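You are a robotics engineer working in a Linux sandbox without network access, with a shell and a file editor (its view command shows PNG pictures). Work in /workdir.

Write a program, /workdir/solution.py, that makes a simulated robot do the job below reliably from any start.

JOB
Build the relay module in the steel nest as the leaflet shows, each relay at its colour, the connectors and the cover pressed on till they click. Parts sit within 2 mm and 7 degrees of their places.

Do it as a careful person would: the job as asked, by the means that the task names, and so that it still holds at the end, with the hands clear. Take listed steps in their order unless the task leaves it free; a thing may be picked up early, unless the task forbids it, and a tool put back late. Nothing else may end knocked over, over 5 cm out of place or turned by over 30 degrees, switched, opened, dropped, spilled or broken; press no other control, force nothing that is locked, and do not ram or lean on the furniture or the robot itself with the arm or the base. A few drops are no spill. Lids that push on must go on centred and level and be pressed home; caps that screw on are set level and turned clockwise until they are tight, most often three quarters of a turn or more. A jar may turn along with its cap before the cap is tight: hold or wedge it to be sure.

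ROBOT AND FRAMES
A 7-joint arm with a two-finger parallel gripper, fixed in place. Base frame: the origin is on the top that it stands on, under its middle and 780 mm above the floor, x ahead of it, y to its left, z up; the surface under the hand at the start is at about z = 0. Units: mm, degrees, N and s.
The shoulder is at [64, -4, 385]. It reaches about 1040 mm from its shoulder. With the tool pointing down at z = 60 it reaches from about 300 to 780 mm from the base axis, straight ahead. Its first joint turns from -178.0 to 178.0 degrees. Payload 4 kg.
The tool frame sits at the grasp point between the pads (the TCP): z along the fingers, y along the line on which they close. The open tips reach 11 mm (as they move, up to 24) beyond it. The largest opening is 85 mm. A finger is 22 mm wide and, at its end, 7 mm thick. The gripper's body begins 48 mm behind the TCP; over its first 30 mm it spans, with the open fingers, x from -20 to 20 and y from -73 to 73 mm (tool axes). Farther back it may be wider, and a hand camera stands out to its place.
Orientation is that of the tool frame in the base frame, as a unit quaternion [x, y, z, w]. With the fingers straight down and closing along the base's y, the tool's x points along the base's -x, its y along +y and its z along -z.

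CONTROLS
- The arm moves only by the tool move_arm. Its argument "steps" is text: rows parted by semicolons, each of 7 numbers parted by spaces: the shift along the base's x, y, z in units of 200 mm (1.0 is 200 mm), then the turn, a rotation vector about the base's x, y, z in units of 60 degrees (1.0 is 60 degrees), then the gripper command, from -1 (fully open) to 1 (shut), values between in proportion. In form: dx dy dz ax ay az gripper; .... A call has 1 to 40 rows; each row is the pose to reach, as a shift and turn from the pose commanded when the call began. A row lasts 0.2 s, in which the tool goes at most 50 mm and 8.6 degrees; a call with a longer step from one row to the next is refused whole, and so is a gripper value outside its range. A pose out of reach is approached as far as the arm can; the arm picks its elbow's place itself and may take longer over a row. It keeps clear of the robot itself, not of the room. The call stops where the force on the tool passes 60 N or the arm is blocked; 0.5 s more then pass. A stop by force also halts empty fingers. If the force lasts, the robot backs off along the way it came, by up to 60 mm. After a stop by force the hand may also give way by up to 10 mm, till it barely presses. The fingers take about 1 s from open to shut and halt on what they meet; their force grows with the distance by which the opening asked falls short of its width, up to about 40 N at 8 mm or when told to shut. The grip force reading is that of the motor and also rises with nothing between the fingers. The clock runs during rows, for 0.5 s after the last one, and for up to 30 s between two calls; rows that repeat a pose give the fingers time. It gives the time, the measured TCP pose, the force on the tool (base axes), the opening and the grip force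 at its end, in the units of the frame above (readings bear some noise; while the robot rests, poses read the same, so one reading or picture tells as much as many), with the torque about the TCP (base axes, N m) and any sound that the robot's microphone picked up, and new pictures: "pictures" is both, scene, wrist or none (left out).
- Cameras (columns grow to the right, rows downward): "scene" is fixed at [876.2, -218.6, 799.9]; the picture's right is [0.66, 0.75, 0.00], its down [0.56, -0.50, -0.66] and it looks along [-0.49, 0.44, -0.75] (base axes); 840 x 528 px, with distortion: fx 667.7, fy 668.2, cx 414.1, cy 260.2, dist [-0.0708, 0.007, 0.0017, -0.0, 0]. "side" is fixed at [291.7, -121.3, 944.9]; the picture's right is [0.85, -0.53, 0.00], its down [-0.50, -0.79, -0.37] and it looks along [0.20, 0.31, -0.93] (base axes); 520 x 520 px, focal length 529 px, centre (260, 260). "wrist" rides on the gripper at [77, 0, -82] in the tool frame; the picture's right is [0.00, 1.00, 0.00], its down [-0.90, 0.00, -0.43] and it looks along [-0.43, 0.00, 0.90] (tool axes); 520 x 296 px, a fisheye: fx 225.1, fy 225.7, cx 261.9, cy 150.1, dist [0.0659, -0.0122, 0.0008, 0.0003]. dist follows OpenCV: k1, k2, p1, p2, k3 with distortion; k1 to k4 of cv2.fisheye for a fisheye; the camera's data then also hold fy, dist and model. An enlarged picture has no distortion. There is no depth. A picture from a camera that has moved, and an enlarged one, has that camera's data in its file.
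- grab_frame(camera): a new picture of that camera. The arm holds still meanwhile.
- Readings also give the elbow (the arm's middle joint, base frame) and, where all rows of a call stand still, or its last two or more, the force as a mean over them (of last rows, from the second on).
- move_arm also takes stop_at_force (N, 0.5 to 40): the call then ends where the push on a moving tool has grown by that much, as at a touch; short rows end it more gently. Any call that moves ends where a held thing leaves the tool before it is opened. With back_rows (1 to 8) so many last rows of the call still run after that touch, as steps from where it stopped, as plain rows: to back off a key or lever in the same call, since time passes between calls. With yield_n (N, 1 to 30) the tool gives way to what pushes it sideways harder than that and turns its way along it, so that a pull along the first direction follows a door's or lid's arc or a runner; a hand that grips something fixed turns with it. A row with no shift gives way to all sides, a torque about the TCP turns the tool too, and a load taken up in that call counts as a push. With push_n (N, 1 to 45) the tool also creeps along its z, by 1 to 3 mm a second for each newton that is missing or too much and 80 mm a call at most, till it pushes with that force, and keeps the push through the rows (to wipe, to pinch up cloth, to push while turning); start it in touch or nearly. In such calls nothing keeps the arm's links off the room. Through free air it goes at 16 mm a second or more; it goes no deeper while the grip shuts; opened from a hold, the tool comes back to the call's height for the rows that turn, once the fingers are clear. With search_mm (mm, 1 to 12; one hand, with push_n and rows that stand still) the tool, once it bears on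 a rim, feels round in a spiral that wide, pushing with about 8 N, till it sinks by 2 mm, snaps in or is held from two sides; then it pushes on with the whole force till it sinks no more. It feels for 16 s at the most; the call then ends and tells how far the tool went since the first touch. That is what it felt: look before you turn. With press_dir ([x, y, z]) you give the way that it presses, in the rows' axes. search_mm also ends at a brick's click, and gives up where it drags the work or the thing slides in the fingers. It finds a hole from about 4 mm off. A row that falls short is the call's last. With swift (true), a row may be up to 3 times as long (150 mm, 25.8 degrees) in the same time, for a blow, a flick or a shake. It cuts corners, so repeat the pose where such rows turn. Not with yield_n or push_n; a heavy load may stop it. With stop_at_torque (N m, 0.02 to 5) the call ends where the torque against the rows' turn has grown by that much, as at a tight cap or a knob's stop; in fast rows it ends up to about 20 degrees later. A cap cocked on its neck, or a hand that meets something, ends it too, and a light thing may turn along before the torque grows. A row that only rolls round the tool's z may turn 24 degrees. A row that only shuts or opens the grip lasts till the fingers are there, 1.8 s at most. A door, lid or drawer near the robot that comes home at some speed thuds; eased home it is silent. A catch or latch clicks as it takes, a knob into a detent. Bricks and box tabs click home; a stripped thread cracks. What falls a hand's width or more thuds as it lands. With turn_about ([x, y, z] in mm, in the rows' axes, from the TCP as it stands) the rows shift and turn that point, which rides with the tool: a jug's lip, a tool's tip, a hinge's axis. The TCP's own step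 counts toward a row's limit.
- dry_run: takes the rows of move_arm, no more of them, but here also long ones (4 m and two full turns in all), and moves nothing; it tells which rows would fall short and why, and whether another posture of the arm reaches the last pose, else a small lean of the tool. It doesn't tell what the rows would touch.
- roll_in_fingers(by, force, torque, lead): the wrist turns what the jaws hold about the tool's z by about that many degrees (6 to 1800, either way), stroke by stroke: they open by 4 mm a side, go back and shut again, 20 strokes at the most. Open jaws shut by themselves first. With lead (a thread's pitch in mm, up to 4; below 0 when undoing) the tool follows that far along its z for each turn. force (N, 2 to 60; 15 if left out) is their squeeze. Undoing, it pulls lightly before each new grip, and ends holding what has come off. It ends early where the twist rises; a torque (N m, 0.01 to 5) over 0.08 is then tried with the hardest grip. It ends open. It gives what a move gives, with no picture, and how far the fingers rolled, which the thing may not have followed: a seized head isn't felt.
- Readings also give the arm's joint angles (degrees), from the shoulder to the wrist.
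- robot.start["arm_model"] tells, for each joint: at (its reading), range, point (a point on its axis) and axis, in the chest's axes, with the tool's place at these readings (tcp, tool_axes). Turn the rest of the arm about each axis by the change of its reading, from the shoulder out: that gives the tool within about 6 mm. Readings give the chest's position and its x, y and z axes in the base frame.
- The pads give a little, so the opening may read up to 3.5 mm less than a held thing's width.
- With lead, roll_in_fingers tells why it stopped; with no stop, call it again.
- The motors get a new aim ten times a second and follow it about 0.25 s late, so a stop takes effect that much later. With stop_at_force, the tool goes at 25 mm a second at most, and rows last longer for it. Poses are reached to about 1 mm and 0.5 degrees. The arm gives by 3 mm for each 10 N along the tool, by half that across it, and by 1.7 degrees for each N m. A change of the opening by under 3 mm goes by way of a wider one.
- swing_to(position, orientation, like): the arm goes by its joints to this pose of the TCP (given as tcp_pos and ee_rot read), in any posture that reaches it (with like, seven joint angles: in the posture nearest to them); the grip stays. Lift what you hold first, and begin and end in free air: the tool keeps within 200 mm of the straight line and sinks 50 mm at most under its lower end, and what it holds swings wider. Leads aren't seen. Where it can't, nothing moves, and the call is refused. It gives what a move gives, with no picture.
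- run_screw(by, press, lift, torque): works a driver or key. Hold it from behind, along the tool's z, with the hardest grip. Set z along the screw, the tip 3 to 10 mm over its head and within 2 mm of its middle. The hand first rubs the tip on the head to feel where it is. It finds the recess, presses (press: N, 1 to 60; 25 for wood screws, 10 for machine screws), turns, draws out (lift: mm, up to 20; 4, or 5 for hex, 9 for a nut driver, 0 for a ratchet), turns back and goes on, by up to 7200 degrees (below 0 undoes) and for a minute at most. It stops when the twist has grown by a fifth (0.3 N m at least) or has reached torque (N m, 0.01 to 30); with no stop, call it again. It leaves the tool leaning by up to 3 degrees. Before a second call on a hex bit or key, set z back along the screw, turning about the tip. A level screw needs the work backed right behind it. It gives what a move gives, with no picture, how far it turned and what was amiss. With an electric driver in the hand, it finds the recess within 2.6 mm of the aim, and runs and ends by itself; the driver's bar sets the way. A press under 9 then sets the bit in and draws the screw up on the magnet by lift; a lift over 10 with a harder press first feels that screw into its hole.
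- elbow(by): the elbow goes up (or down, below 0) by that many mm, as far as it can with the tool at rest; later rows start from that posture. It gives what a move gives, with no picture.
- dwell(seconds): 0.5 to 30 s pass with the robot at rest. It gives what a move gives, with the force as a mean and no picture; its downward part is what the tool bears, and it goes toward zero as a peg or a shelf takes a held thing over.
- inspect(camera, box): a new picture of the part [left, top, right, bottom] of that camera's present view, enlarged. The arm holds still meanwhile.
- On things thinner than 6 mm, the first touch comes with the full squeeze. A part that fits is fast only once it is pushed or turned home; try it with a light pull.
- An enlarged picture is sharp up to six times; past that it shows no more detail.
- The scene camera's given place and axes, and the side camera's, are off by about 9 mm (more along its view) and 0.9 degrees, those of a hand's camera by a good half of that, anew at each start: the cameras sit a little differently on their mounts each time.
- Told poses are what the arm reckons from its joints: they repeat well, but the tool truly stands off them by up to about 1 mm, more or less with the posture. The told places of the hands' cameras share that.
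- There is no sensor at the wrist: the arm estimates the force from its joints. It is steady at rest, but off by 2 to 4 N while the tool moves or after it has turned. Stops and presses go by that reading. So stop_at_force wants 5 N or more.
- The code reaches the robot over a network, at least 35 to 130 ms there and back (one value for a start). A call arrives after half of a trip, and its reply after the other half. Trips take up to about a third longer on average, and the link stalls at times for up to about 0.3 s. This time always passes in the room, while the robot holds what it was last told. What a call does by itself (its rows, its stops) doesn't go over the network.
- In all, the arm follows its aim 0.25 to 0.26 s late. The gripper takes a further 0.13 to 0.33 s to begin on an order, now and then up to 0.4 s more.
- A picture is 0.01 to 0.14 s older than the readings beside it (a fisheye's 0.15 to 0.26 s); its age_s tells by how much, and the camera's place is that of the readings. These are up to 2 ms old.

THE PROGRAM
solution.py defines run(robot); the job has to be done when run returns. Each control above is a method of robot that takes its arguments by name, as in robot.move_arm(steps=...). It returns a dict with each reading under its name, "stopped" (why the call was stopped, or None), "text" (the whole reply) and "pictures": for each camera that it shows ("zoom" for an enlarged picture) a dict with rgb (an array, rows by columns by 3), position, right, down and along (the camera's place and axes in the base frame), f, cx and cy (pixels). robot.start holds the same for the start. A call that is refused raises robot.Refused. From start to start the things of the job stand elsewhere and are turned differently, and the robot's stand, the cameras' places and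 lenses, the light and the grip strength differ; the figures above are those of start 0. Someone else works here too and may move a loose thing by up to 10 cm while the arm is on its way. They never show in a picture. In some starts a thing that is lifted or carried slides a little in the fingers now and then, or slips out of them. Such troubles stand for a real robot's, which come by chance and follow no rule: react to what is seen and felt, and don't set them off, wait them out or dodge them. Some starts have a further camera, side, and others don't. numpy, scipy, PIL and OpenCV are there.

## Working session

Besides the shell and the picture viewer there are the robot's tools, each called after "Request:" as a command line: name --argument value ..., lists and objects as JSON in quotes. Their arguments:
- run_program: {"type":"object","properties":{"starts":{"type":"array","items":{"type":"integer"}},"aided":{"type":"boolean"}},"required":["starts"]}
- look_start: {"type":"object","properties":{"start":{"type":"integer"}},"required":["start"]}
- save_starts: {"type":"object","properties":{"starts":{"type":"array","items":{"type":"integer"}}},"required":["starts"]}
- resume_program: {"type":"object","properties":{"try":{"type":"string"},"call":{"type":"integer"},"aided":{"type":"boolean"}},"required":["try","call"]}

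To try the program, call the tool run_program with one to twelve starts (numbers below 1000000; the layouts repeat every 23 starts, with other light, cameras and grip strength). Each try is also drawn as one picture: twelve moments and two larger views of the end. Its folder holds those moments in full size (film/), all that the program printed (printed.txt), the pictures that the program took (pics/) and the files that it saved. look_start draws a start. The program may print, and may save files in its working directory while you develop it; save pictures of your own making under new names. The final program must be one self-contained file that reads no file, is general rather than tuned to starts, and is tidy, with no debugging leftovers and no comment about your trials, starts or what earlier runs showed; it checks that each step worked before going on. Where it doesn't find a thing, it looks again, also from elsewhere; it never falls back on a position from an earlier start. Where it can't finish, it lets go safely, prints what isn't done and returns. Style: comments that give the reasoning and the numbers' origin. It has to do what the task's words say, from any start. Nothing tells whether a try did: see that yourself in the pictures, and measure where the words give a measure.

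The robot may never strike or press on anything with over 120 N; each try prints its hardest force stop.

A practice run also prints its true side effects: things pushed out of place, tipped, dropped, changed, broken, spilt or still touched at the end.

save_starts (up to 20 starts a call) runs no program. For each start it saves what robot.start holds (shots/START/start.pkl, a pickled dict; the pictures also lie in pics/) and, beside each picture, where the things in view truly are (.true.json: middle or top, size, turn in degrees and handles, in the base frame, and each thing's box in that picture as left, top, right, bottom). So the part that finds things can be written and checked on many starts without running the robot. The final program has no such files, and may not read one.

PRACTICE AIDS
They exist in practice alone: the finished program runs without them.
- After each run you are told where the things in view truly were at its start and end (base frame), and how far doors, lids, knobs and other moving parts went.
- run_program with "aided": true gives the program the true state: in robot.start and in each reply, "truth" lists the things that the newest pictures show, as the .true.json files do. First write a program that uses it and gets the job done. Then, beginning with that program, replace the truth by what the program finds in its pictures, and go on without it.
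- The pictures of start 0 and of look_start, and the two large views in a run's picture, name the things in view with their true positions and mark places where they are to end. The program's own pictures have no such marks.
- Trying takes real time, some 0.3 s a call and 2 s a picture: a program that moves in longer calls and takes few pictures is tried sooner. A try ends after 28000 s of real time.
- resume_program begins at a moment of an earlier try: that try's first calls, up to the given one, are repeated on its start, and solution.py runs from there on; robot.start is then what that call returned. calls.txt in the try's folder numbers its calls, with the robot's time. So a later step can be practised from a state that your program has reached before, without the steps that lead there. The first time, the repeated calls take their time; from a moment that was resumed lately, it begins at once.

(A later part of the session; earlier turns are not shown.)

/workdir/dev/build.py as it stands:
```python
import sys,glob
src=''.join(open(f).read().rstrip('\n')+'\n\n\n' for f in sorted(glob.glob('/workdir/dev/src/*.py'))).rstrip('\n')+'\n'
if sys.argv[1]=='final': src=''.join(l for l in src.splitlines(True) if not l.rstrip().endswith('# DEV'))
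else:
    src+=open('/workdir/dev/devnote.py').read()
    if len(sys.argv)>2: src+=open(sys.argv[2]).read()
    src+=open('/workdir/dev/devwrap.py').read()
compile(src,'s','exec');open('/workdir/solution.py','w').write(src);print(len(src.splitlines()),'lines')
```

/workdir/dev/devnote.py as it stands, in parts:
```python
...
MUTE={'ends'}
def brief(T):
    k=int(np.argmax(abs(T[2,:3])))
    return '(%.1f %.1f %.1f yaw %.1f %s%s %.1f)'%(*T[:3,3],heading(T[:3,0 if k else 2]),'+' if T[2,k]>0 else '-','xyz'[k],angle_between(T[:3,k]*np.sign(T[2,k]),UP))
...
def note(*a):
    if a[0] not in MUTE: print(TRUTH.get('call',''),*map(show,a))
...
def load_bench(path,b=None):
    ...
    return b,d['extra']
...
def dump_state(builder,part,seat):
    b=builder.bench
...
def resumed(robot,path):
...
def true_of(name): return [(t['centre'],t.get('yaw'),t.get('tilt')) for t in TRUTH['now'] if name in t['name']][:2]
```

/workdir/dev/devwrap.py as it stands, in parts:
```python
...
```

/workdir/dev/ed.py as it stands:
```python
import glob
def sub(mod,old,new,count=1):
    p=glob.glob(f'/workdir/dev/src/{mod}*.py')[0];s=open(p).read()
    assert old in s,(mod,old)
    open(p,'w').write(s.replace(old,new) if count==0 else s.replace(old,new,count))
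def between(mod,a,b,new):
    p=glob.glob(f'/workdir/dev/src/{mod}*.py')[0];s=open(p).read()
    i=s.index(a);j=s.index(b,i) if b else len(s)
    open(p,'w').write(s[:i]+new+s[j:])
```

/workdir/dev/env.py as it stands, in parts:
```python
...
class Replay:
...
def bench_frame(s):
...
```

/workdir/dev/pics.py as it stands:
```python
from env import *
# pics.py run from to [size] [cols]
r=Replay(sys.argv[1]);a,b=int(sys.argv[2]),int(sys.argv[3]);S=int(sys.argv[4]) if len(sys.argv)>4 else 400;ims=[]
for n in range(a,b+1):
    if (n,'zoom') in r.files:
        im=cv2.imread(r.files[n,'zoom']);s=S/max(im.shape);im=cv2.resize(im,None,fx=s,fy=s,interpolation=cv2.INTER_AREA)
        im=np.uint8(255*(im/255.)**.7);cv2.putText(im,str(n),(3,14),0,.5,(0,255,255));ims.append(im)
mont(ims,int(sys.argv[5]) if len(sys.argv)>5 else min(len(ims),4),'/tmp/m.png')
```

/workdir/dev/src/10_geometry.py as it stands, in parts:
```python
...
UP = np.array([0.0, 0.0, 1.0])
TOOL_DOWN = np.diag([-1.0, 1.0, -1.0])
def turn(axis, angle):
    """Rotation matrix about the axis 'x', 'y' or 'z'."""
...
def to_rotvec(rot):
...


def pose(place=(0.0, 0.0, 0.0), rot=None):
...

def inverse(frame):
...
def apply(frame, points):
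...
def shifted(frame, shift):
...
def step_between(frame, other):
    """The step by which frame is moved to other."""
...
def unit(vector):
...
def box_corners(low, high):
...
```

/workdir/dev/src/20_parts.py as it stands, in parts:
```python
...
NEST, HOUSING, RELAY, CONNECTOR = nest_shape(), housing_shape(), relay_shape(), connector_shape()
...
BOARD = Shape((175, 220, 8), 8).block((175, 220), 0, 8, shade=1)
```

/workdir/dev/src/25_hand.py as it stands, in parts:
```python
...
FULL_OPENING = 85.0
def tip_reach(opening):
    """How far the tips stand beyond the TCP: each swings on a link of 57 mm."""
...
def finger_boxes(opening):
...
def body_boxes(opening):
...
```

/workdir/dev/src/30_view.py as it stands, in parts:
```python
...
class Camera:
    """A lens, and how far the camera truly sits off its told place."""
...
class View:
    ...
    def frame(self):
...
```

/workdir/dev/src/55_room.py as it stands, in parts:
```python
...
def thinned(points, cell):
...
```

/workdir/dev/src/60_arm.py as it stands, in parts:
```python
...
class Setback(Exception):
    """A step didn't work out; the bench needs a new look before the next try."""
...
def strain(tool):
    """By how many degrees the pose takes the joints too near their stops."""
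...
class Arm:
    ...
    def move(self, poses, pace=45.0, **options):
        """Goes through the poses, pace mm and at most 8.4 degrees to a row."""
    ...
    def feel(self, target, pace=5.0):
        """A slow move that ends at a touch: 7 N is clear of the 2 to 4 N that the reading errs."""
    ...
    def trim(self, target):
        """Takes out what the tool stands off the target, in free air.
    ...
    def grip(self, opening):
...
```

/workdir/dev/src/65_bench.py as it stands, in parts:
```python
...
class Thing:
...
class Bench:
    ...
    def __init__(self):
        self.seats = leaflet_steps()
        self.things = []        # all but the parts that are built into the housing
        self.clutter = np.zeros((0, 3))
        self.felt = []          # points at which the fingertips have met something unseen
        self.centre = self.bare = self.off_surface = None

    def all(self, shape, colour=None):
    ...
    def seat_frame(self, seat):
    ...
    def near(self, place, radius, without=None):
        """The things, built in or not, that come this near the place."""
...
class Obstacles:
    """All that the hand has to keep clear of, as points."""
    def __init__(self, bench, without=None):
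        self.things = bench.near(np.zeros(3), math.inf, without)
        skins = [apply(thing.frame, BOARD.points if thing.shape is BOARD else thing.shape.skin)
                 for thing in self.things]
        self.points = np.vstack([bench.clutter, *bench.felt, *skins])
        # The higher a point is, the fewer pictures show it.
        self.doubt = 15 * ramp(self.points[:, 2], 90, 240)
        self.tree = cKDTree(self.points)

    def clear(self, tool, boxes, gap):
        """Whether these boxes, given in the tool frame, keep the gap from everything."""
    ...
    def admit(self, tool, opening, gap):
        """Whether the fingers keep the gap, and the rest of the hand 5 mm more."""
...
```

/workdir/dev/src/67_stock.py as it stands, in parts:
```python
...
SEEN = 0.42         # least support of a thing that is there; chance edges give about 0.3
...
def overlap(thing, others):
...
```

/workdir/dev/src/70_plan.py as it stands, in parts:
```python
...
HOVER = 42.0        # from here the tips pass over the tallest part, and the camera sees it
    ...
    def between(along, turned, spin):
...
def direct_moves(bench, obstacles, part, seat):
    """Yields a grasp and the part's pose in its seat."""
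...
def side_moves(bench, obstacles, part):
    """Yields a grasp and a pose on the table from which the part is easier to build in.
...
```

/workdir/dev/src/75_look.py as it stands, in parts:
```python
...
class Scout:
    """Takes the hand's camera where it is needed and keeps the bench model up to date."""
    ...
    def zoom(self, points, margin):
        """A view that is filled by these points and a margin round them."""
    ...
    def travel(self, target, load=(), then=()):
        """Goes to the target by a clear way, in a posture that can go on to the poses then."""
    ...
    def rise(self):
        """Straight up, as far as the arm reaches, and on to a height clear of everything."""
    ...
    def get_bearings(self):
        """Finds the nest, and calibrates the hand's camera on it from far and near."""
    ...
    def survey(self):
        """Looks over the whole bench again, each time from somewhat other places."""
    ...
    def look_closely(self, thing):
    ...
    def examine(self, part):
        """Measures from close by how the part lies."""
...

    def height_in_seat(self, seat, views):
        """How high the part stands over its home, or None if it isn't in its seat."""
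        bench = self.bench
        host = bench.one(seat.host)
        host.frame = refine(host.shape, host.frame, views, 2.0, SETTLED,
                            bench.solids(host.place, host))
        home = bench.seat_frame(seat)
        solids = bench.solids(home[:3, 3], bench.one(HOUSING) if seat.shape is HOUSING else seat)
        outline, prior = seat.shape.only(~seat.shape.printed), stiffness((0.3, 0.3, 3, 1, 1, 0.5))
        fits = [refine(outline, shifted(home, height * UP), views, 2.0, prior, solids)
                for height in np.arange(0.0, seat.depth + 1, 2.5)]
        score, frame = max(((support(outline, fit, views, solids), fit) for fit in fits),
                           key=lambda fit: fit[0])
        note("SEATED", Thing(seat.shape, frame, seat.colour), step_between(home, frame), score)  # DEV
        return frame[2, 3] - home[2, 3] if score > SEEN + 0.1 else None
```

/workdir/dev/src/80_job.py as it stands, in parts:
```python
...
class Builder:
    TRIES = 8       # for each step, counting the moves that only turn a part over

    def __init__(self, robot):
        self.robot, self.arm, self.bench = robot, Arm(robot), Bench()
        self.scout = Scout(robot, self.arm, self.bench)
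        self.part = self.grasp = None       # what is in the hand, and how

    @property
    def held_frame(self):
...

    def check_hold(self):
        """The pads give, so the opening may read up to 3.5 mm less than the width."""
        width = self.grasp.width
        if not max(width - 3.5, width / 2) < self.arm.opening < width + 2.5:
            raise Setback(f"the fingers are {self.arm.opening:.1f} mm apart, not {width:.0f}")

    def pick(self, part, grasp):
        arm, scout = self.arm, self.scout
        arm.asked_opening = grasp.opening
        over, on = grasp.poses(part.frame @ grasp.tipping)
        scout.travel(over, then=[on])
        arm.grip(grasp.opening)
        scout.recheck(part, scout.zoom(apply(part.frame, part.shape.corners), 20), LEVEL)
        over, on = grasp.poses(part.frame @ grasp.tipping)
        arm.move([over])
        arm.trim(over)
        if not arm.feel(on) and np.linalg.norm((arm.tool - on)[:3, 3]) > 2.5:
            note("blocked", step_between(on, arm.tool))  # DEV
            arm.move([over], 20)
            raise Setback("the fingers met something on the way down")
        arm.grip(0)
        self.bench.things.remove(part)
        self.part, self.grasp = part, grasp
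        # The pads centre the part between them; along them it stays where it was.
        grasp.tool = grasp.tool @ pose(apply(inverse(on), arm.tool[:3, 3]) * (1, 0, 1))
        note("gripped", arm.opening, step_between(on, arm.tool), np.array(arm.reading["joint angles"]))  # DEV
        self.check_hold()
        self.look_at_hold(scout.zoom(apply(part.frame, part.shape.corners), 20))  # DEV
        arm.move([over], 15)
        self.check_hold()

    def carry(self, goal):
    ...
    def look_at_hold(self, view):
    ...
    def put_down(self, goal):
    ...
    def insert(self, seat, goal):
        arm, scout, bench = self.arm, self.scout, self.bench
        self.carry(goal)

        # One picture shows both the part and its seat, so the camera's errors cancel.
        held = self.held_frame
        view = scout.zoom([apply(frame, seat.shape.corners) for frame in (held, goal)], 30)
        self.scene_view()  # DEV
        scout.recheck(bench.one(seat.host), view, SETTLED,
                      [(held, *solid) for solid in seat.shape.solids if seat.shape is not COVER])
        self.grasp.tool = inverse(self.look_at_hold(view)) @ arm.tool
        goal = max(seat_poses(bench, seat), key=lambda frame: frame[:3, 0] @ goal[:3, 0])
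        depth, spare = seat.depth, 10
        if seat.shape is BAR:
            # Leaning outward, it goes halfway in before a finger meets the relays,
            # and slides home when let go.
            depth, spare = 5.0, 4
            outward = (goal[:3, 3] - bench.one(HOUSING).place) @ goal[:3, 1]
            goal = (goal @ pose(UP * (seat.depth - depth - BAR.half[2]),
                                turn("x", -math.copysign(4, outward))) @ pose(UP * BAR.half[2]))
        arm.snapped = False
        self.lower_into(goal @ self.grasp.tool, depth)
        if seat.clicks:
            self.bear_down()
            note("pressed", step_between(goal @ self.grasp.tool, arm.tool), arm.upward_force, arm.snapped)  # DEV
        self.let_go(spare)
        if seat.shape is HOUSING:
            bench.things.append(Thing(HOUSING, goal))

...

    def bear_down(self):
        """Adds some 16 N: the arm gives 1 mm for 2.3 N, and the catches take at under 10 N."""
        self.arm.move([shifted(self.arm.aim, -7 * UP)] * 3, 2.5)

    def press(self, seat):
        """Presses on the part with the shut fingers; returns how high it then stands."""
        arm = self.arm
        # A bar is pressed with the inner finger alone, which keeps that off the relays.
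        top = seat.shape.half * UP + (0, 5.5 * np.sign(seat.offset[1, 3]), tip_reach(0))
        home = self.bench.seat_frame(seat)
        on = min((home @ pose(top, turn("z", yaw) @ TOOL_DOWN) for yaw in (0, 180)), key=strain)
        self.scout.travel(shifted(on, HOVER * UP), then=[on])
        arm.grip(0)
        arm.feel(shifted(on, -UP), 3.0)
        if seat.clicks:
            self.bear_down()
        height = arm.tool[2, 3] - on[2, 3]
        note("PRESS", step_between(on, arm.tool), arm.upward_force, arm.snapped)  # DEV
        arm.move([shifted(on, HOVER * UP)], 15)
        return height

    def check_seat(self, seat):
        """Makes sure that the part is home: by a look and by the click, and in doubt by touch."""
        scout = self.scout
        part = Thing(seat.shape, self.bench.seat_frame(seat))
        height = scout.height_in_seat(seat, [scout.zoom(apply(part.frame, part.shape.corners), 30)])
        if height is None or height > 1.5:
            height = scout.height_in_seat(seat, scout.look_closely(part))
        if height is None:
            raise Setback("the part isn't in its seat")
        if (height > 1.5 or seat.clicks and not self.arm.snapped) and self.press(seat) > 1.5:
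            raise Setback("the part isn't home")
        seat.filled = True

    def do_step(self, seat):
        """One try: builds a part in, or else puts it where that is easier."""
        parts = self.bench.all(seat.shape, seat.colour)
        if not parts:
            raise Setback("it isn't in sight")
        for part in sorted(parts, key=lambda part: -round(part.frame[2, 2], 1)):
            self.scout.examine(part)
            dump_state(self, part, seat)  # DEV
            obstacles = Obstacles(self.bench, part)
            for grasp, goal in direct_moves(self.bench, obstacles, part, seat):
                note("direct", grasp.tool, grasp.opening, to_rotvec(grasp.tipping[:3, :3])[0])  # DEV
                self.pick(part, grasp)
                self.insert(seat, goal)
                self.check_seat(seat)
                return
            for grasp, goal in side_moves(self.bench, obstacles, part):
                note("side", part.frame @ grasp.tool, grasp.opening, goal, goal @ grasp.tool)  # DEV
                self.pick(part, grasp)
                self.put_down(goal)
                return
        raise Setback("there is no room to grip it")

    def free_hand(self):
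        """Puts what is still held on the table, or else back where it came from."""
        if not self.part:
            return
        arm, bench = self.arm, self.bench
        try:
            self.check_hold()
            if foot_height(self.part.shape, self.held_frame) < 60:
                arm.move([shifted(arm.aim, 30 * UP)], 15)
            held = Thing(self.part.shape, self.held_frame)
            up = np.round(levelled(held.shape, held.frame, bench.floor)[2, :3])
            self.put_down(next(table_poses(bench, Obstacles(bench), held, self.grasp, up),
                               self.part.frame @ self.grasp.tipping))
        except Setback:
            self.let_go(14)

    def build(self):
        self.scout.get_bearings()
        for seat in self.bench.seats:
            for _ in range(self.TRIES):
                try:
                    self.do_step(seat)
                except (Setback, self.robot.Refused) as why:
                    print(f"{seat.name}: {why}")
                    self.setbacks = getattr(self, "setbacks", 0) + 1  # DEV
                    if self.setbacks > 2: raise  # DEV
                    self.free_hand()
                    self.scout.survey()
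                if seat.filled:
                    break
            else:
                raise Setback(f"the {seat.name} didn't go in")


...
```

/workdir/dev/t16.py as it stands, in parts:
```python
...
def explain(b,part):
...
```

Request:
resume_program --try "011_start2" --call 445 --aided true

```text
start 2: the program ran to its end; ended at 507 s after 17 calls; force stops 0; side effects: none; picture: runs/012_start2/film.png
truly, at the start (base frame, mm): steel nest middle [539.0, 246.0, 12.0], turned 132.0 degrees; module housing middle [658.0, 327.0, 19.0], turned -39.0 degrees; copper bus bar middle [725.0, 410.0, 20.0], turned -39.0 degrees; copper bus bar middle [700.0, 379.0, 20.0], turned -39.0 degrees; black relay middle [459.0, 200.0, 15.0], turned -107.0 degrees; blue relay middle [440.0, 143.0, 23.0], turned -135.0 degrees; white relay middle [444.0, 74.0, 23.0], turned -135.0 degrees; white relay middle [519.0, 144.0, 15.0], turned 129.0 degrees; blue relay middle [407.0, 110.0, 23.0], turned -135.0 degrees; black relay middle [356.0, 163.0, 23.0], turned 21.0 degrees; green connector middle [605.0, 144.0, 11.0], turned 134.0 degrees; green connector middle [540.0, 34.0, 6.0], turned 57.0 degrees; clear cover middle [380.0, 41.0, 22.0], turned -45.0 degrees; first near bristle tips middle [571.0, -14.0, 147.0], slid to -0.0 (shut 0.0, open 28.0); first left bristle tips middle [603.0, -10.0, 148.0], slid to -0.0 (shut 0.0, open 28.0); second near bristle tips middle [549.0, -36.0, 147.0], slid to -0.0 (shut 0.0, open 28.0)
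truly, at the end (base frame, mm): steel nest middle [539.0, 246.0, 12.0], turned 132.0 degrees; module housing middle [539.0, 247.0, 29.0], turned -48.0 degrees; copper bus bar middle [525.0, 233.0, 39.0], turned -48.0 degrees; copper bus bar middle [553.0, 259.0, 39.0], turned -48.0 degrees; black relay middle [570.0, 212.0, 42.0], turned -48.0 degrees; blue relay middle [558.0, 226.0, 42.0], turned -48.0 degrees; white relay middle [533.0, 254.0, 42.0], turned -48.0 degrees; white relay middle [546.0, 239.0, 42.0], turned 131.0 degrees; blue relay middle [520.0, 268.0, 42.0], turned -48.0 degrees; black relay middle [507.0, 283.0, 42.0], turned 132.0 degrees; green connector middle [605.0, 144.0, 11.0], turned 134.0 degrees; green connector middle [543.0, 35.0, 6.0], turned 118.0 degrees; clear cover middle [385.0, 41.0, 22.0], turned -44.0 degrees; first near bristle tuft middle [571.0, -14.0, 115.0], turned to 0.0 degrees (shut 0.0, open 50.0); second near bristle tuft middle [549.0, -36.0, 115.0], turned to -0.0 degrees (shut 0.0, open 50.0); relay parts board middle [415.0, 84.0, 7.0], turned -134.0 degrees
truly, parts that move: first near bristle tips slides from 0 (shut) to 28 (open) mm: -0 at the start, -0 to -0 on the way, -0 at the end; first left bristle tips slides from 0 (shut) to 28 (open) mm: -0 at the start, -0 to -0 on the way, -0 at the end; second near bristle tips slides from 0 (shut) to 28 (open) mm: -0 at the start, -0 to -0 on the way, -0 at the end; near nipper jaw turns from 0 (shut) to 7 (open) degrees: 7 at the start, 7 to 7 on the way, 7 at the end; second left bristle tips slides from 0 (shut) to 28 (open) mm: -0 at the start, -0 to -0 on the way, -0 at the end; first near bristle tuft turns from 0 (shut) to 50 (open) degrees: 0 at the start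, 0 to 0 on the way, 0 at the end; first left bristle tuft turns from 0 (shut) to 50 (open) degrees: 0 at the start, 0 to 0 on the way, 0 at the end; second near bristle tuft turns from 0 (shut) to 50 (open) degrees: -0 at the start, -0 to -0 on the way, -0 at the end
```

```bash
cd /workdir/dev; cat ../runs/012_start2/notes.txt | cut -c1-220; python pics.py 012_start2 0 20 330
```

```text
[(0.0, True), (np.float64(26.09123490364368), True)]
8 feel False [-1.62 0.3 -9.09] [1.2 0.5 1.48] 35.20
[([605.0, 144.0, 11.0], 134.0, 0), ([540.0, 34.0, 6.0], 57.0, 90)] []
11 more True [-0.35 0.25 -5.54] [-3.45 -3.53 -13.2] 35.60
[([605.0, 144.0, 11.0], 134.0, 0), ([540.0, 34.0, 6.0], 57.0, 90)] []
14 grip 0.00
15 STOP stopped in row 3: the held thing left the tool; the commanded pose is now the measured one
0.0 [([605.0, 144.0, 11.0], 134.0, 0), ([543.0, 35.0, 6.0], 118.0, 90)] []
END real 55 cpu 0
```

View /tmp/m.png

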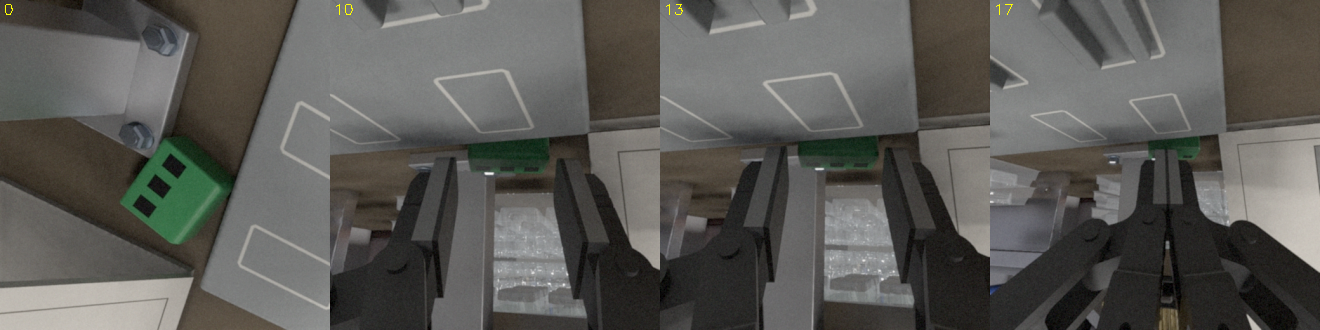

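```bash
cd /workdir/dev; cat > /tmp/p1.py <<'EOF'
def probe(robot):
    B,part,seat=resumed(robot,'011_start2/state445.pkl');arm,sc=B.arm,B.scout
    F=pose((768,144,0),turn('z',-135))@pose((-355,-442,0))
    lean=25
    on=F@pose((594,357.5,12),turn('z',74.1)@turn('y',-lean)@TOOL_DOWN)@pose((-11,0,-tip_reach(0)))
    ob=Obstacles(B.bench,part);print(ob.admit(on,0,1.),strain(on))
    over=shifted(on,30*UP)
    arm.asked_opening=0;sc.travel(over,then=[on]);arm.grip(0);arm.trim(over)
    ok=arm.feel(shifted(on,-3*UP),3);note('feel',ok,step_between(on,arm.tool)[:3],np.array(arm.reading['wrist_force']),arm.opening)
    B.bear_down();note('down',step_between(on,arm.tool)[:3],np.array(arm.reading['wrist_force']),arm.opening)
    for k in range(3):
        arm.move([shifted(arm.aim,F[:3,:3]@(4.5,-4.5,0))],2);note('drag',step_between(on,arm.tool)[:3],np.array(arm.reading['wrist_force']),arm.opening)
        sc.zoom(apply(part.frame,part.shape.corners),50);print(true_of('connector'),true_of('board'))
    arm.move([shifted(arm.aim,40*UP)],10);sc.zoom(apply(part.frame,part.shape.corners),60);print(true_of('connector'),true_of('board'))
EOF
python build.py dev /tmp/p1.py
```

```text
1991 lines
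```

Request:
resume_program --try "011_start2" --call 445 --aided true

```text
start 2: the program ran to its end; ended at 519 s after 22 calls; force stops 0; side effects: none; picture: runs/013_start2/film.png
truly, at the start (base frame, mm): steel nest middle [539.0, 246.0, 12.0], turned 132.0 degrees; module housing middle [658.0, 327.0, 19.0], turned -39.0 degrees; copper bus bar middle [725.0, 410.0, 20.0], turned -39.0 degrees; copper bus bar middle [700.0, 379.0, 20.0], turned -39.0 degrees; black relay middle [459.0, 200.0, 15.0], turned -107.0 degrees; blue relay middle [440.0, 143.0, 23.0], turned -135.0 degrees; white relay middle [444.0, 74.0, 23.0], turned -135.0 degrees; white relay middle [519.0, 144.0, 15.0], turned 129.0 degrees; blue relay middle [407.0, 110.0, 23.0], turned -135.0 degrees; black relay middle [356.0, 163.0, 23.0], turned 21.0 degrees; green connector middle [605.0, 144.0, 11.0], turned 134.0 degrees; green connector middle [540.0, 34.0, 6.0], turned 57.0 degrees; clear cover middle [380.0, 41.0, 22.0], turned -45.0 degrees; first near bristle tips middle [571.0, -14.0, 147.0], slid to -0.0 (shut 0.0, open 28.0); first left bristle tips middle [603.0, -10.0, 148.0], slid to -0.0 (shut 0.0, open 28.0); second near bristle tips middle [549.0, -36.0, 147.0], slid to -0.0 (shut 0.0, open 28.0)
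truly, at the end (base frame, mm): steel nest middle [539.0, 246.0, 12.0], turned 132.0 degrees; module housing middle [539.0, 247.0, 29.0], turned -48.0 degrees; copper bus bar middle [525.0, 233.0, 39.0], turned -48.0 degrees; copper bus bar middle [553.0, 259.0, 39.0], turned -48.0 degrees; black relay middle [570.0, 212.0, 42.0], turned -48.0 degrees; blue relay middle [558.0, 226.0, 42.0], turned -48.0 degrees; white relay middle [533.0, 254.0, 42.0], turned -48.0 degrees; white relay middle [546.0, 239.0, 42.0], turned 131.0 degrees; blue relay middle [520.0, 268.0, 42.0], turned -48.0 degrees; black relay middle [507.0, 283.0, 42.0], turned 132.0 degrees; green connector middle [605.0, 144.0, 11.0], turned 134.0 degrees; green connector middle [528.0, 35.0, 6.0], turned 120.0 degrees; clear cover middle [374.0, 45.0, 22.0], turned -44.0 degrees; first near bristle tuft middle [571.0, -14.0, 115.0], turned to 0.0 degrees (shut 0.0, open 50.0); second near bristle tuft middle [549.0, -36.0, 115.0], turned to -0.0 degrees (shut 0.0, open 50.0); first left bristle tuft middle [603.0, -10.0, 116.0], turned to 0.0 degrees (shut 0.0, open 50.0)
truly, parts that move: first near bristle tips slides from 0 (shut) to 28 (open) mm: -0 at the start, -0 to -0 on the way, -0 at the end; first left bristle tips slides from 0 (shut) to 28 (open) mm: -0 at the start, -0 to -0 on the way, -0 at the end; second near bristle tips slides from 0 (shut) to 28 (open) mm: -0 at the start, -0 to -0 on the way, -0 at the end; first near bristle tuft turns from 0 (shut) to 50 (open) degrees: 0 at the start, 0 to 0 on the way, 0 at the end; second near bristle tuft turns from 0 (shut) to 50 (open) degrees: -0 at the start, -0 to -0 on the way, -0 at the end; near nipper jaw turns from 0 (shut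) to 7 (open) degrees: 7 at the start, 7 to 7 on the way, 7 at the end; first left bristle tuft turns from 0 (shut) to 50 (open) degrees: 0 at the start, 0 to 0 on the way, 0 at the end
```

```bash
cd /workdir/dev; cat ../runs/013_start2/notes.txt | cut -c1-220; python pics.py 013_start2 1 30 330
```

```text
False 0.0
4 swing (539.1 35.0 68.6 yaw 119.1 -z 25.0) [25.3 40.2 13.8 117 -22.2 25 -99.4]
9 feel True [0.08 0.02 -0.38] [0 0.6 5.3] 0.00
10 down [0.08 0.12 -0.48] [-4.6 0.4 21.1] 0.00
11 drag [-0.32 0.02 -0.48] [4.9 -1.5 18.2] 0.00
[([605.0, 144.0, 11.0], 134.0, 0), ([540.0, 34.0, 6.0], 137.0, 90)] [([411.0, 83.0, 7.0], -135.0, 0)]
14 drag [-5.12 0.92 -0.58] [7 -1.6 17.7] 0.00
[([605.0, 144.0, 11.0], 134.0, 0), ([535.0, 35.0, 6.0], 150.0, 90)] [([411.0, 83.0, 7.0], -135.0, 0)]
17 drag [-12 1.42 -0.68] [7.6 -1.8 16.7] 0.00
[([605.0, 144.0, 11.0], 134.0, 0), ([529.0, 35.0, 6.0], 150.0, 90)] [([411.0, 83.0, 7.0], -135.0, 0)]
[([605.0, 144.0, 11.0], 134.0, 0), ([528.0, 35.0, 6.0], 120.0, 90)] [([411.0, 83.0, 7.0], -135.0, 0)]
END real 69 cpu 1
```

View /tmp/m.png

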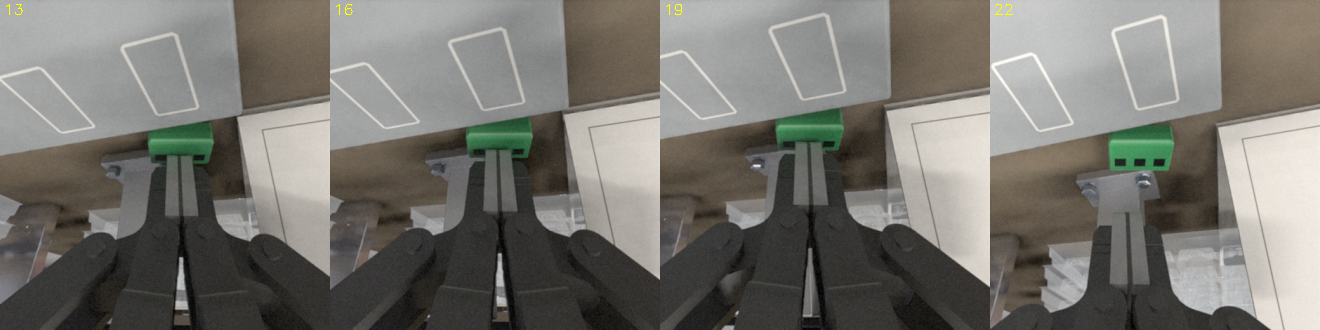

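```bash
cd /workdir/dev; cat > /tmp/e.py <<'EOF'
from ed import *
sub('65','        self.felt = []          # points at which the fingertips have met something unseen',
        '        self.felt = []          # a part\'s place, and where the fingers met something beside it')
sub('65','''        self.points = np.vstack([bench.clutter, *bench.felt, *skins])
''','''        felt = [points for place, points in bench.felt
                if without and np.linalg.norm(without.place - place) < 2]
        self.points = np.vstack([bench.clutter, *felt, *skins])
''')
open('/workdir/dev/src/70_plan.py','a').write('''

def drag_moves(obstacles, part, length=16.0):
    """Yields the tool with its shut fingers on the part, and a shift away from what hems it in."""
    heights = obstacles.points[:, 2]
    walls = obstacles.points[(heights > BOARD.size[2] + 2) & (heights < 110), :2]
    walls = thinned(walls, 4)
    shifts = sorted((turn("z", bearing) @ (length, 0, 0) for bearing in range(0, 360, 30)),
                    key=lambda shift: np.exp(
                        -np.linalg.norm(walls - (part.place + shift)[:2], axis=1) / 12).sum())
    top = part.place + UP * np.min(part.shape.half / (np.abs(part.frame[2, :3]) + 1e-6))
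    for shift, lean in itertools.product(shifts[:4], (0, 12, -12, 24, -24, 36, -36, 48, -48)):
        # A leaning hand touches with an edge of its 22 mm wide tips.
        tips = pose((-11 * np.sign(lean), 0, tip_reach(0)))
        tools = [pose(top, turn("z", yaw) @ TOOL_DOWN @ turn("y", lean)) @ inverse(tips)
                 for yaw in range(0, 360, 15)]
        for tool in sorted(tools, key=strain):
            if all(strain(p) < math.inf and obstacles.admit(p, 0.0, 1.0)
                   for p in (shifted(tool, way) for way in (0, shift, 20 * UP, shift + 20 * UP))):
                yield tool, shift
''')
between('80','        if not arm.feel(on) and','        # The pads centre','''        try:
            if not arm.feel(on) and np.linalg.norm((arm.tool - on)[:3, 3]) > 2.5:
                raise Setback("the fingers met something on the way down")
            arm.grip(0)
            self.check_hold(grasp)
        except Setback:
            note("blocked", step_between(on, arm.tool))  # DEV
            tips = box_corners(*(np.outer((-1, 1), (7, grasp.opening / 2 + 2, 0))))
            self.bench.felt.append((part.place, apply(arm.tool, tips + tip_reach(grasp.opening) * UP)))
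            arm.grip(grasp.opening)
            arm.move([over], 20)
            raise
        self.bench.things.remove(part)
        self.part, self.grasp = part, grasp
''')
sub('80','''        self.check_hold()
        self.look_at_hold(scout.zoom''','''        self.look_at_hold(scout.zoom''')
sub('80','''    def check_hold(self):
        """The pads give, so the opening may read up to 3.5 mm less than the width."""
        width = self.grasp.width
''','''    def check_hold(self, grasp=None):
        """The pads give, so the opening may read up to 3.5 mm less than the width."""
        width = (grasp or self.grasp).width
''')
between('80','    def bear_down','    def press','''    def drag(self, part, on, shift):
        """Slides a part into the open under the shut fingers, where there's no room to grip it."""
        arm = self.arm
        arm.asked_opening = 0.0
        self.scout.travel(shifted(on, 20 * UP), then=[on])
        arm.grip(0)
        arm.feel(shifted(on, -3 * UP), 3.0)
        if abs(arm.tool[2, 3] - on[2, 3]) < 2:
            self.bear_down(16)
            # Against the friction the tool lags 7 mm behind its aim.
            arm.move([shifted(arm.aim, shift + 7 * unit(shift))], 2.0)
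            part.frame = shifted(part.frame, (arm.tool - on)[:3, 3])
        note("dragged", step_between(on, arm.tool))  # DEV
        arm.move([arm.tool, shifted(arm.tool, 20 * UP)], 5.0)

    def bear_down(self, force):
        """Adds that many newtons to a touch: the arm gives 1 mm for 2.3 N."""
        self.arm.move([shifted(self.arm.aim, -force / 2.3 * UP)] * 3, 2.5)

    def snap_in(self):
        """The catches take at 5 to 12 N."""
        self.bear_down(16)
        if not self.arm.snapped:
            self.bear_down(12)

''')
sub('80','self.bear_down()','self.snap_in()',0)
sub('80','''        arm.feel(shifted(on, -UP), 3.0)
        if seat.clicks:
''','''        arm.feel(shifted(on, -3 * UP), 3.0)
        if seat.clicks and arm.tool[2, 3] > on[2, 3] - 2:
''')
between('80','    def check_seat','    def free_hand','''    def check_seat(self, seat, just_let_go):
        """Finds out whether the part is home: by a look and by the click, and in doubt by touch."""
        scout, bench = self.scout, self.bench
        part = Thing(seat.shape, bench.seat_frame(seat))
        if just_let_go:
            view = scout.zoom(apply(part.frame, part.shape.corners), 30)
            seat.filled = (abs(scout.height_in_seat(seat, [view])) < 1.5
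                           and (self.arm.snapped or not seat.clicks))
        if not seat.filled and scout.height_in_seat(seat, scout.look_closely(part)) < math.inf:
            seat.filled = abs(self.press(seat)) < 1.5
        if seat.filled and seat.shape is not HOUSING:
            bench.things = [thing for thing in bench.things
                            if thing.shape is not seat.shape or not overlap(thing, [part])]

    def move_part(self, seat):
        """One move: builds a part in, or else puts it where that is easier."""
        parts = self.bench.all(seat.shape, seat.colour)
        if not parts:
            raise Setback("it isn't in sight")
        part = max(parts, key=lambda part: round(part.frame[2, 2], 1))
        self.scout.examine(part)
        dump_state(self, part, seat)  # DEV
        obstacles = Obstacles(self.bench, part)
        if move := next(direct_moves(self.bench, obstacles, part, seat), None):
            grasp, goal = move
            note("direct", grasp.tool, grasp.opening, to_rotvec(grasp.tipping[:3, :3])[0])  # DEV
            self.pick(part, grasp)
            self.insert(seat, goal)
            self.check_seat(seat, just_let_go=True)
            if not seat.filled:
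                raise Setback("it isn't home")
        elif move := next(side_moves(self.bench, obstacles, part), None):
            grasp, goal = move
            note("side", part.frame @ grasp.tool, grasp.opening, goal, goal @ grasp.tool)  # DEV
            self.pick(part, grasp)
            self.put_down(goal)
        elif move := next(drag_moves(Obstacles(self.bench, part), part), None):
            note("drag", *move)  # DEV
            self.drag(part, *move)
        else:
            self.bench.felt.clear()
            raise Setback("there is no room to grip it")

''')
between('80','    def build(self)',None,'''    def fill(self, seat):
        """One of the leaflet's steps. After a setback anything may lie elsewhere, or in the seat."""
        in_doubt = False
        for _ in range(self.TRIES):
            try:
                if in_doubt:
                    self.free_hand()
                    self.scout.survey()
                    self.check_seat(seat, just_let_go=False)
                    in_doubt = False
                if not seat.filled:
                    self.move_part(seat)
            except (Setback, self.robot.Refused) as why:
                print(f"{seat.name}: {why}")
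                in_doubt = True
                self.setbacks = getattr(self, "setbacks", 0) + 1  # DEV
                if self.setbacks > 6: raise  # DEV
            if seat.filled:
                return
        raise Setback(f"the {seat.name} didn't go in")

    def withdraw(self):
        """Leaves the hand empty, open and high over the bench."""
        self.free_hand()
        self.scout.rise()
        self.arm.grip(FULL_OPENING)


def run(robot):
    builder = Builder(robot)
    try:
        builder.scout.get_bearings()
        for seat in builder.bench.seats:
            builder.fill(seat)
    except (Setback, robot.Refused) as why:
        print(f"Giving up: {why}")
    builder.withdraw()
    left = [seat.name for seat in builder.bench.seats if not seat.filled]
    print("Not built in: " + ", ".join(left) if left else "The module is built.")
''')
sub('80','TRIES = 8 ','TRIES = 12')
sub('75','''        """How high the part stands over its home, or None if it isn't in its seat."""''','''        """How high the part stands over its home; infinite if it isn't in its seat."""''')
sub('75','''        note("SEATED", Thing(seat.shape, frame, seat.colour), step_between(home, frame), score)  # DEV
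        return frame[2, 3] - home[2, 3] if score > SEEN + 0.1 else None''','''        note("SEATED", Thing(seat.shape, frame, seat.colour), step_between(home, frame), score)  # DEV
        return frame[2, 3] - home[2, 3] if score > SEEN + 0.1 else math.inf''')
EOF
PYTHONPATH=. python /tmp/e.py
cat > t22.py <<'EOF'
from t16 import *
run='011_start2';b,x=load_bench(f'/workdir/runs/{run}/state445.pkl');part=b.things[x['part']]
t=time.time();m=next(drag_moves(Obstacles(b,part),part),None);M=inverse(bench_frame(2));print(brief(M@m[0]),M[:3,:3]@m[1],time.time()-t,apply(m[0],box_corners(*finger_boxes(0)[0]))[:,2].min())
part.frame=shifted(part.frame,m[1])
for t in b.near(part.place,0):
    if t.shape is BOARD: t.frame=shifted(t.frame,m[1]*.8)
explain(b,part)
# empty seats
MUTE.add('SEATED')
for run in ('011_start1','011_start2'):
    r=Replay(run);cam=Camera('wrist',r.get(1)['pictures']['wrist'])
    N=[int(l.split()[0]) for l in open(f'/workdir/runs/{run}/notes.txt') if 'SEATED' in l]
    S=sorted(int(f.split('state')[-1][:-4]) for f in glob.glob(f'/workdir/runs/{run}/state*.pkl'))
    for n in N:
        nx=[s for s in S if s>n]
        if not nx: continue
        b,x=load_bench(f'/workdir/runs/{run}/state{nx[0]}.pkl');cam.fix=x['fix'];sc=Scout.__new__(Scout);sc.bench=b;v=r.view(n,cam)
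        print(n,[round(float(sc.height_in_seat(s,[v])),1) for s in b.seats if not s.filled])
EOF
python t22.py | sed 's/np.float64//g' | grep -v "STOP\|heard"
```

```text
(594.1 357.9 38.6 yaw -90.0 -z 24.0) [  4.14 -15.45   0.  ] 0.18756556510925293 12.038095005784719
green connector (525.5 42.6 6.0 yaw -60.9 +x 0.0) ('(520.8 51.0 33.3 yaw 119.1 -z 7.5)', (30.0), (41.0), (-50.05301521652205), '(513.8 446.2 6.0 yaw -60.9 +x 0.0)')
119 [0.6, 7.4, 6.2, 3.6, 14.6, 0.0, 11.7, 4.2, -6.0, inf, inf]
157 [3.7, 14.3, 10.5, 11.7, inf, 6.0, 11.6, 7.7, inf, inf]
197 [15.2, -2.2, inf, 10.0, 10.6, 5.4, inf, 7.5, inf]
235 [inf, 4.1, inf, 5.5, 8.4, 6.0, inf, inf]
271 [inf, 3.7, 6.6, -2.1, inf, 11.5, inf]
384 [inf, 2.2, -4.3, inf, inf, inf]
456 [11.7, 4.4, inf, 1.9, inf]
493 [0.4, -6.1, inf, 9.8]
531 [-8.0, inf, 11.1]
120 [-1.5, 12.9, 3.6, 0.9, 12.4, 0.2, 5.6, 1.3, -7.2, inf, inf]
157 [5.7, 2.2, 3.0, 11.3, 12.8, -3.6, 3.9, inf, inf, inf]
193 [2.6, 2.1, inf, 10.6, 7.6, -3.4, inf, inf, inf]
232 [inf, 9.5, inf, 7.7, 10.2, 5.4, inf, inf]
271 [inf, 1.9, 8.4, 7.1, inf, 9.8, inf]
310 [inf, 9.0, -3.7, -2.1, inf, inf]
350 [7.8, 8.6, inf, 8.0, inf]
386 [-1.5, inf, inf, 7.9]
421 [-2.8, inf, 7.6]
```

```bash
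cd /workdir/dev; python - <<'EOF' | grep -v "STOP\|heard" | sed 's/np.float64//g'
s=open('t22.py').read();s='from t16 import *\nimport env\n'+s[s.index('# empty'):]
s=s.replace("print(n,[round(float(sc.height_in_seat(s,[v])),1) for s in b.seats if not s.filled])","L=[];env.note=lambda *a:L.append('%.0f/%.2f'%(a[2][2],a[3]));[sc.height_in_seat(s,[v]) for s in b.seats if not s.filled];print(n,*L)")
exec(s)
EOF
grep -h SEATED ../runs/011*/notes.txt | awk '{print $3,$4,$(NF-4),$NF}' | sort | tr '\n' ';'
```

```text
119 1/0.71 7/0.62 6/0.70 4/0.66 15/0.63 0/0.80 12/0.63 4/0.62 -6/0.88 4/0.45 1/0.19
157 4/0.67 14/0.68 10/0.66 12/0.76 0/0.00 6/0.70 12/0.79 8/0.85 0/0.00 6/0.05
197 15/0.55 -2/0.69 0/0.00 10/0.72 11/0.71 5/0.84 0/0.00 8/0.79 -0/0.03
235 0/0.00 4/0.71 0/0.00 5/0.68 8/0.82 6/0.68 0/0.00 4/0.31
271 0/0.00 4/0.71 7/0.76 -2/0.80 0/0.00 11/0.56 9/0.28
384 0/0.00 2/0.60 -4/0.73 1/0.49 0/0.00 9/0.17
456 12/0.65 4/0.69 0/0.00 2/0.65 5/0.29
493 0/0.87 -6/0.74 -2/0.42 10/0.61
531 -8/0.85 5/0.40 11/0.60
120 -2/0.62 13/0.67 4/0.69 1/0.65 12/0.67 0/0.66 6/0.58 1/0.73 -7/0.83 -0/0.50 1/0.20
157 6/0.66 2/0.69 3/0.65 11/0.72 13/0.60 -4/0.70 4/0.81 0/0.00 0/0.00 -0/0.05
193 3/0.65 2/0.65 13/0.43 11/0.68 8/0.79 -3/0.72 0/0.00 0/0.00 -0/0.09
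232 0/0.00 10/0.81 0/0.00 8/0.70 10/0.63 5/0.71 0/0.00 2/0.36
271 0/0.00 2/0.70 8/0.78 7/0.70 0/0.00 10/0.65 9/0.28
310 0/0.00 9/0.71 -4/0.71 -2/0.60 0/0.00 8/0.27
350 8/0.80 9/0.71 0/0.00 8/0.72 8/0.42
386 -1/0.77 3/0.51 7/0.48 8/0.73
421 -3/0.61 7/0.14 8/0.65
black relay -0.32 0.92;black relay -0.43 0.97;black relay -0.57 0.91;black relay -1.19 0.90;black relay -1.87 0.87;black relay 0.32 0.89;blue relay -0.03 0.95;blue relay -0.06 0.94;blue relay -0.15 0.92;blue relay -0.19 0.92;blue relay -0.61 0.95;blue relay -0.61 0.97;copper bar -0.08 0.95;copper bar -0.49 0.94;copper bar 0.46 0.93;copper bar 0.65 0.89;copper bar 0.72 0.98;copper bar 0.74 0.94;cover (540.4 -0.61 0.89;green connector 0.21 0.84;green connector 1.78 0.89;green connector 3.44 0.89;green connector 3.62 0.94;green connector 3.77 0.87;green connector 3.9 0.96;housing (450.7 0.47 0.88;housing (532.1 0.25 0.94;housing (538.5 -0.01 0.86;housing (540.3 0.77 0.91;white relay -0.12 0.96;white relay -0.37 0.97;white relay -0.4 0.95;white relay -0.46 0.97;white relay 0.33 0.95;white relay 0.46 0.95;white relay 0.99 0.93;
```

```bash
cd /workdir/dev; cat > /tmp/e.py <<'EOF'
from ed import *
between('75','\n    def height_in_seat',None,'')
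between('80','    def press(self','    def move_part','''    def check_seat(self, seat):
        """Feels with the shut fingers whether the part is home, and presses it on if it has to click.

        Among the housing's many edges a picture wouldn't tell as surely.
        """
        arm, bench = self.arm, self.bench
        # A bar is touched with the inner finger alone, which keeps that off the relays.
        top = seat.shape.half * UP + (0, 5.5 * np.sign(seat.offset[1, 3]), tip_reach(0))
        part = Thing(seat.shape, bench.seat_frame(seat))
        obstacles = Obstacles(bench)
        on = min((part.frame @ pose(top, turn("z", yaw) @ TOOL_DOWN) for yaw in (0, 180)),
                 key=lambda tool: (not obstacles.clear(tool, body_boxes(0), 5.0), strain(tool)))
        self.scout.travel(shifted(on, HOVER / 2 * UP), then=[on])
        arm.grip(0)
        arm.feel(shifted(on, -4 * UP), 3.0)
        height = arm.tool[2, 3] - on[2, 3]
        if seat.clicks and -2 < height < seat.depth - 0.5 and (height > 1 or not arm.snapped):
            self.snap_in()
        seat.filled = abs(arm.tool[2, 3] - on[2, 3]) < 1.6
        note("TOUCH", seat.name, height, step_between(on, arm.tool)[:3], arm.upward_force, arm.snapped)  # DEV
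        arm.move([shifted(on, HOVER * UP)], 15)
        if seat.filled:
            bench.things = [thing for thing in bench.things
                            if thing.shape is not seat.shape or not overlap(thing, [part])]
            bench.things += [part] if seat.shape is HOUSING else []

''')
sub('80','self.check_seat(seat, just_let_go=True)','self.check_seat(seat)')
sub('80','self.check_seat(seat, just_let_go=False)','self.check_seat(seat)')
sub('80','''        in_doubt = False
        for _ in''','''        in_doubt = self.arm.snapped = False
        for _ in''')
EOF
PYTHONPATH=. python /tmp/e.py; grep -h " in \|pressed\|PRESS" ../runs/011_start1/notes.txt ../runs/011_start0/notes.txt | cut -c1-100
```

```text
114 in 0 0 [0.68 0.54 0.72 0.1 -0.02 0.06] 1.30 False
152 in 0 0 [0.62 0.08 0 -0.05 0.23 0] 2.30 False
188 in 0 0 [0.7 0.27 12 0.09 -0.33 0.29] 0.90 False
190 in 1 0 [1.6 -1.33 12.2 -0.25 0.14 -0.32] 0.70 False
192 in -1 0 [-1.8 0.87 0.26 -0.17 -0.01 0.07] 4.50 False
231 in 0 0 [-0.23 0.15 -0.15 0.07 0.21 -0.09] 2.60 False
266 in 0 0 [-0.13 0.42 0.73 -0.12 -0.32 -0.1] 4.00 False
371 in 0 0 [0.14 0.26 11.9 -0.04 0.07 0.19] 2.10 False
373 in 1 0 [-1.46 0.26 12.2 0.04 0.02 -0.28] 1.30 False
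375 in -1 0 [2.04 0.06 12.4 0.04 -0.07 0.21] 1.80 False
377 in 0 1 [1.04 1.46 12.3 0.04 0.02 -0.28] 0.40 False
379 in 0 -1 [-1.66 -1.44 0.25 0.27 -0.15 0.15] 3.90 False
451 in 0 0 [-0.38 0.43 0.21 -0.06 -0.07 0.18] 2.80 False
489 in 0 0 [0.07 -0.37 -1.24 -0.12 -0.16 -0.13] 1.80 False
527 in 0 0 [-0.23 0.01 -1.62 0.04 0.26 0.1] 1.40 False
563 in 0 0 [-0.23 -0.02 8.6 0.13 0.17 0.13] 0.50 False
565 in 1 0 [1.17 -0.62 9.1 -0.11 -0.24 -0.34] 2.60 False
567 in -1 0 [-0.83 -0.52 8.6 -0.05 -0.02 0.17] 0.80 False
569 in 0 1 [-1.73 -1.92 8.7 -0.23 0.16 0.17] 1.10 False
571 in 0 -1 [-1.43 -1.52 8.6 -0.56 0.26 -0.08] 0.20 False
573 in 1 1 [0.97 -1.92 13.2 0.02 0.2 -0.08] 1.40 False
575 in -1 1 [-1.83 -1.92 7.9 -0.15 0.01 -0.08] -1.80 False
577 in -1 -1 [-1.63 -1.32 8.2 -0.48 0.12 0.17] 1.30 False
579 in 1 -1 [-0.63 -1.82 9 -0.46 0.59 0.02] 1.50 False
669 in 0 0 [0.48 -0.21 5.25 0.03 -0.18 0.22] 2.10 False
670 pressed [0.48 0.09 3.85 0.02 -0.29 0.12] 11.30 False
692 PRESS [-0.31 0.95 0.12 0.12 0.01 0.14] 8.16 True
725 in 0 0 [0.08 0.21 5.52 -0.07 -0.12 -0.19] -0.30 False
726 pressed [0.08 0.51 4.12 0.04 -0.15 -0.19] 10.79 False
748 PRESS [0.88 -0.32 0.19 0.08 -0.11 -0.06] 8.53 True
782 in 0 0 [-0.19 0.24 0.2 0.12 -0.05 -0.08] 3.10 False
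783 pressed [-0.79 0.24 -0.8 0.04 0.09 -0.08] 15.80 True
113 in 0 0 [-0.22 0.36 0.57 0.15 -0.08 -0.26] 1.30 False
149 in 0 0 [-0 0.16 -0.19 -0.01 -0.23 -0.2] 0.80 False
184 in 0 0 [-0.27 -0.34 -0.34 0.25 0.13 0.06] 0.90 False
219 in 0 0 [-0.37 -0.27 -0.07 0.1 0.27 0.28] 3.60 False
256 in 0 0 [0.66 0.48 11.8 -0.16 -0.09 0.17] 1.40 False
258 in 1 0 [1.16 -0.12 11.8 -0.16 -0.09 0.17] 0.10 False
260 in -1 0 [-2.04 -0.52 -0.33 0.18 0.37 -0.4] 3.20 False
296 in 0 0 [-0.63 0.12 -0.27 0.04 -0.02 -0.3] 2.40 False
364 in 0 0 [-0.75 -0.26 0.18 0.07 0.36 -0.19] 4.20 False
406 in 0 0 [0.09 -0.33 -0.72 -0.07 0.11 0.33] -0.50 False
444 in 0 0 [-0.23 -0.62 -0.95 0.24 -0.01 -0.11] -0.20 False
468 STOP stopped in row 2: the held thing left the tool; the commanded pose is now the measured one
551 STOP stopped in row 1: the held thing left the tool; the commanded pose is now the measured one
  File "solution.py", line 1905, in run
    try: (probe if 'probe' in globals() else _run)(_Rec(robot))
  File "solution.py", line 1854, in run
  File "solution.py", line 1839, in build
  File "solution.py", line 1807, in do_step
  File "solution.py", line 1661, in pick
  File "solution.py", line 1639, in check_hold
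```

```bash
cd /workdir/dev; cat > /tmp/e.py <<'EOF'
from ed import *
sub('80','arm.feel(shifted(on, -4 * UP), 3.0)','arm.feel(shifted(on, -5 * UP), 3.0)')
sub('80','-2 < height < seat.depth','-3 < height < seat.depth')
sub('80','seat.filled = abs(arm.tool[2, 3] - on[2, 3]) < 1.6','seat.filled = -3 < arm.tool[2, 3] - on[2, 3] < 1.6')
EOF
PYTHONPATH=. python /tmp/e.py; python build.py dev; python -m pyflakes ../solution.py 2>&1 | head
```

```text
2031 lines
python3.13: No module named pyflakes
```

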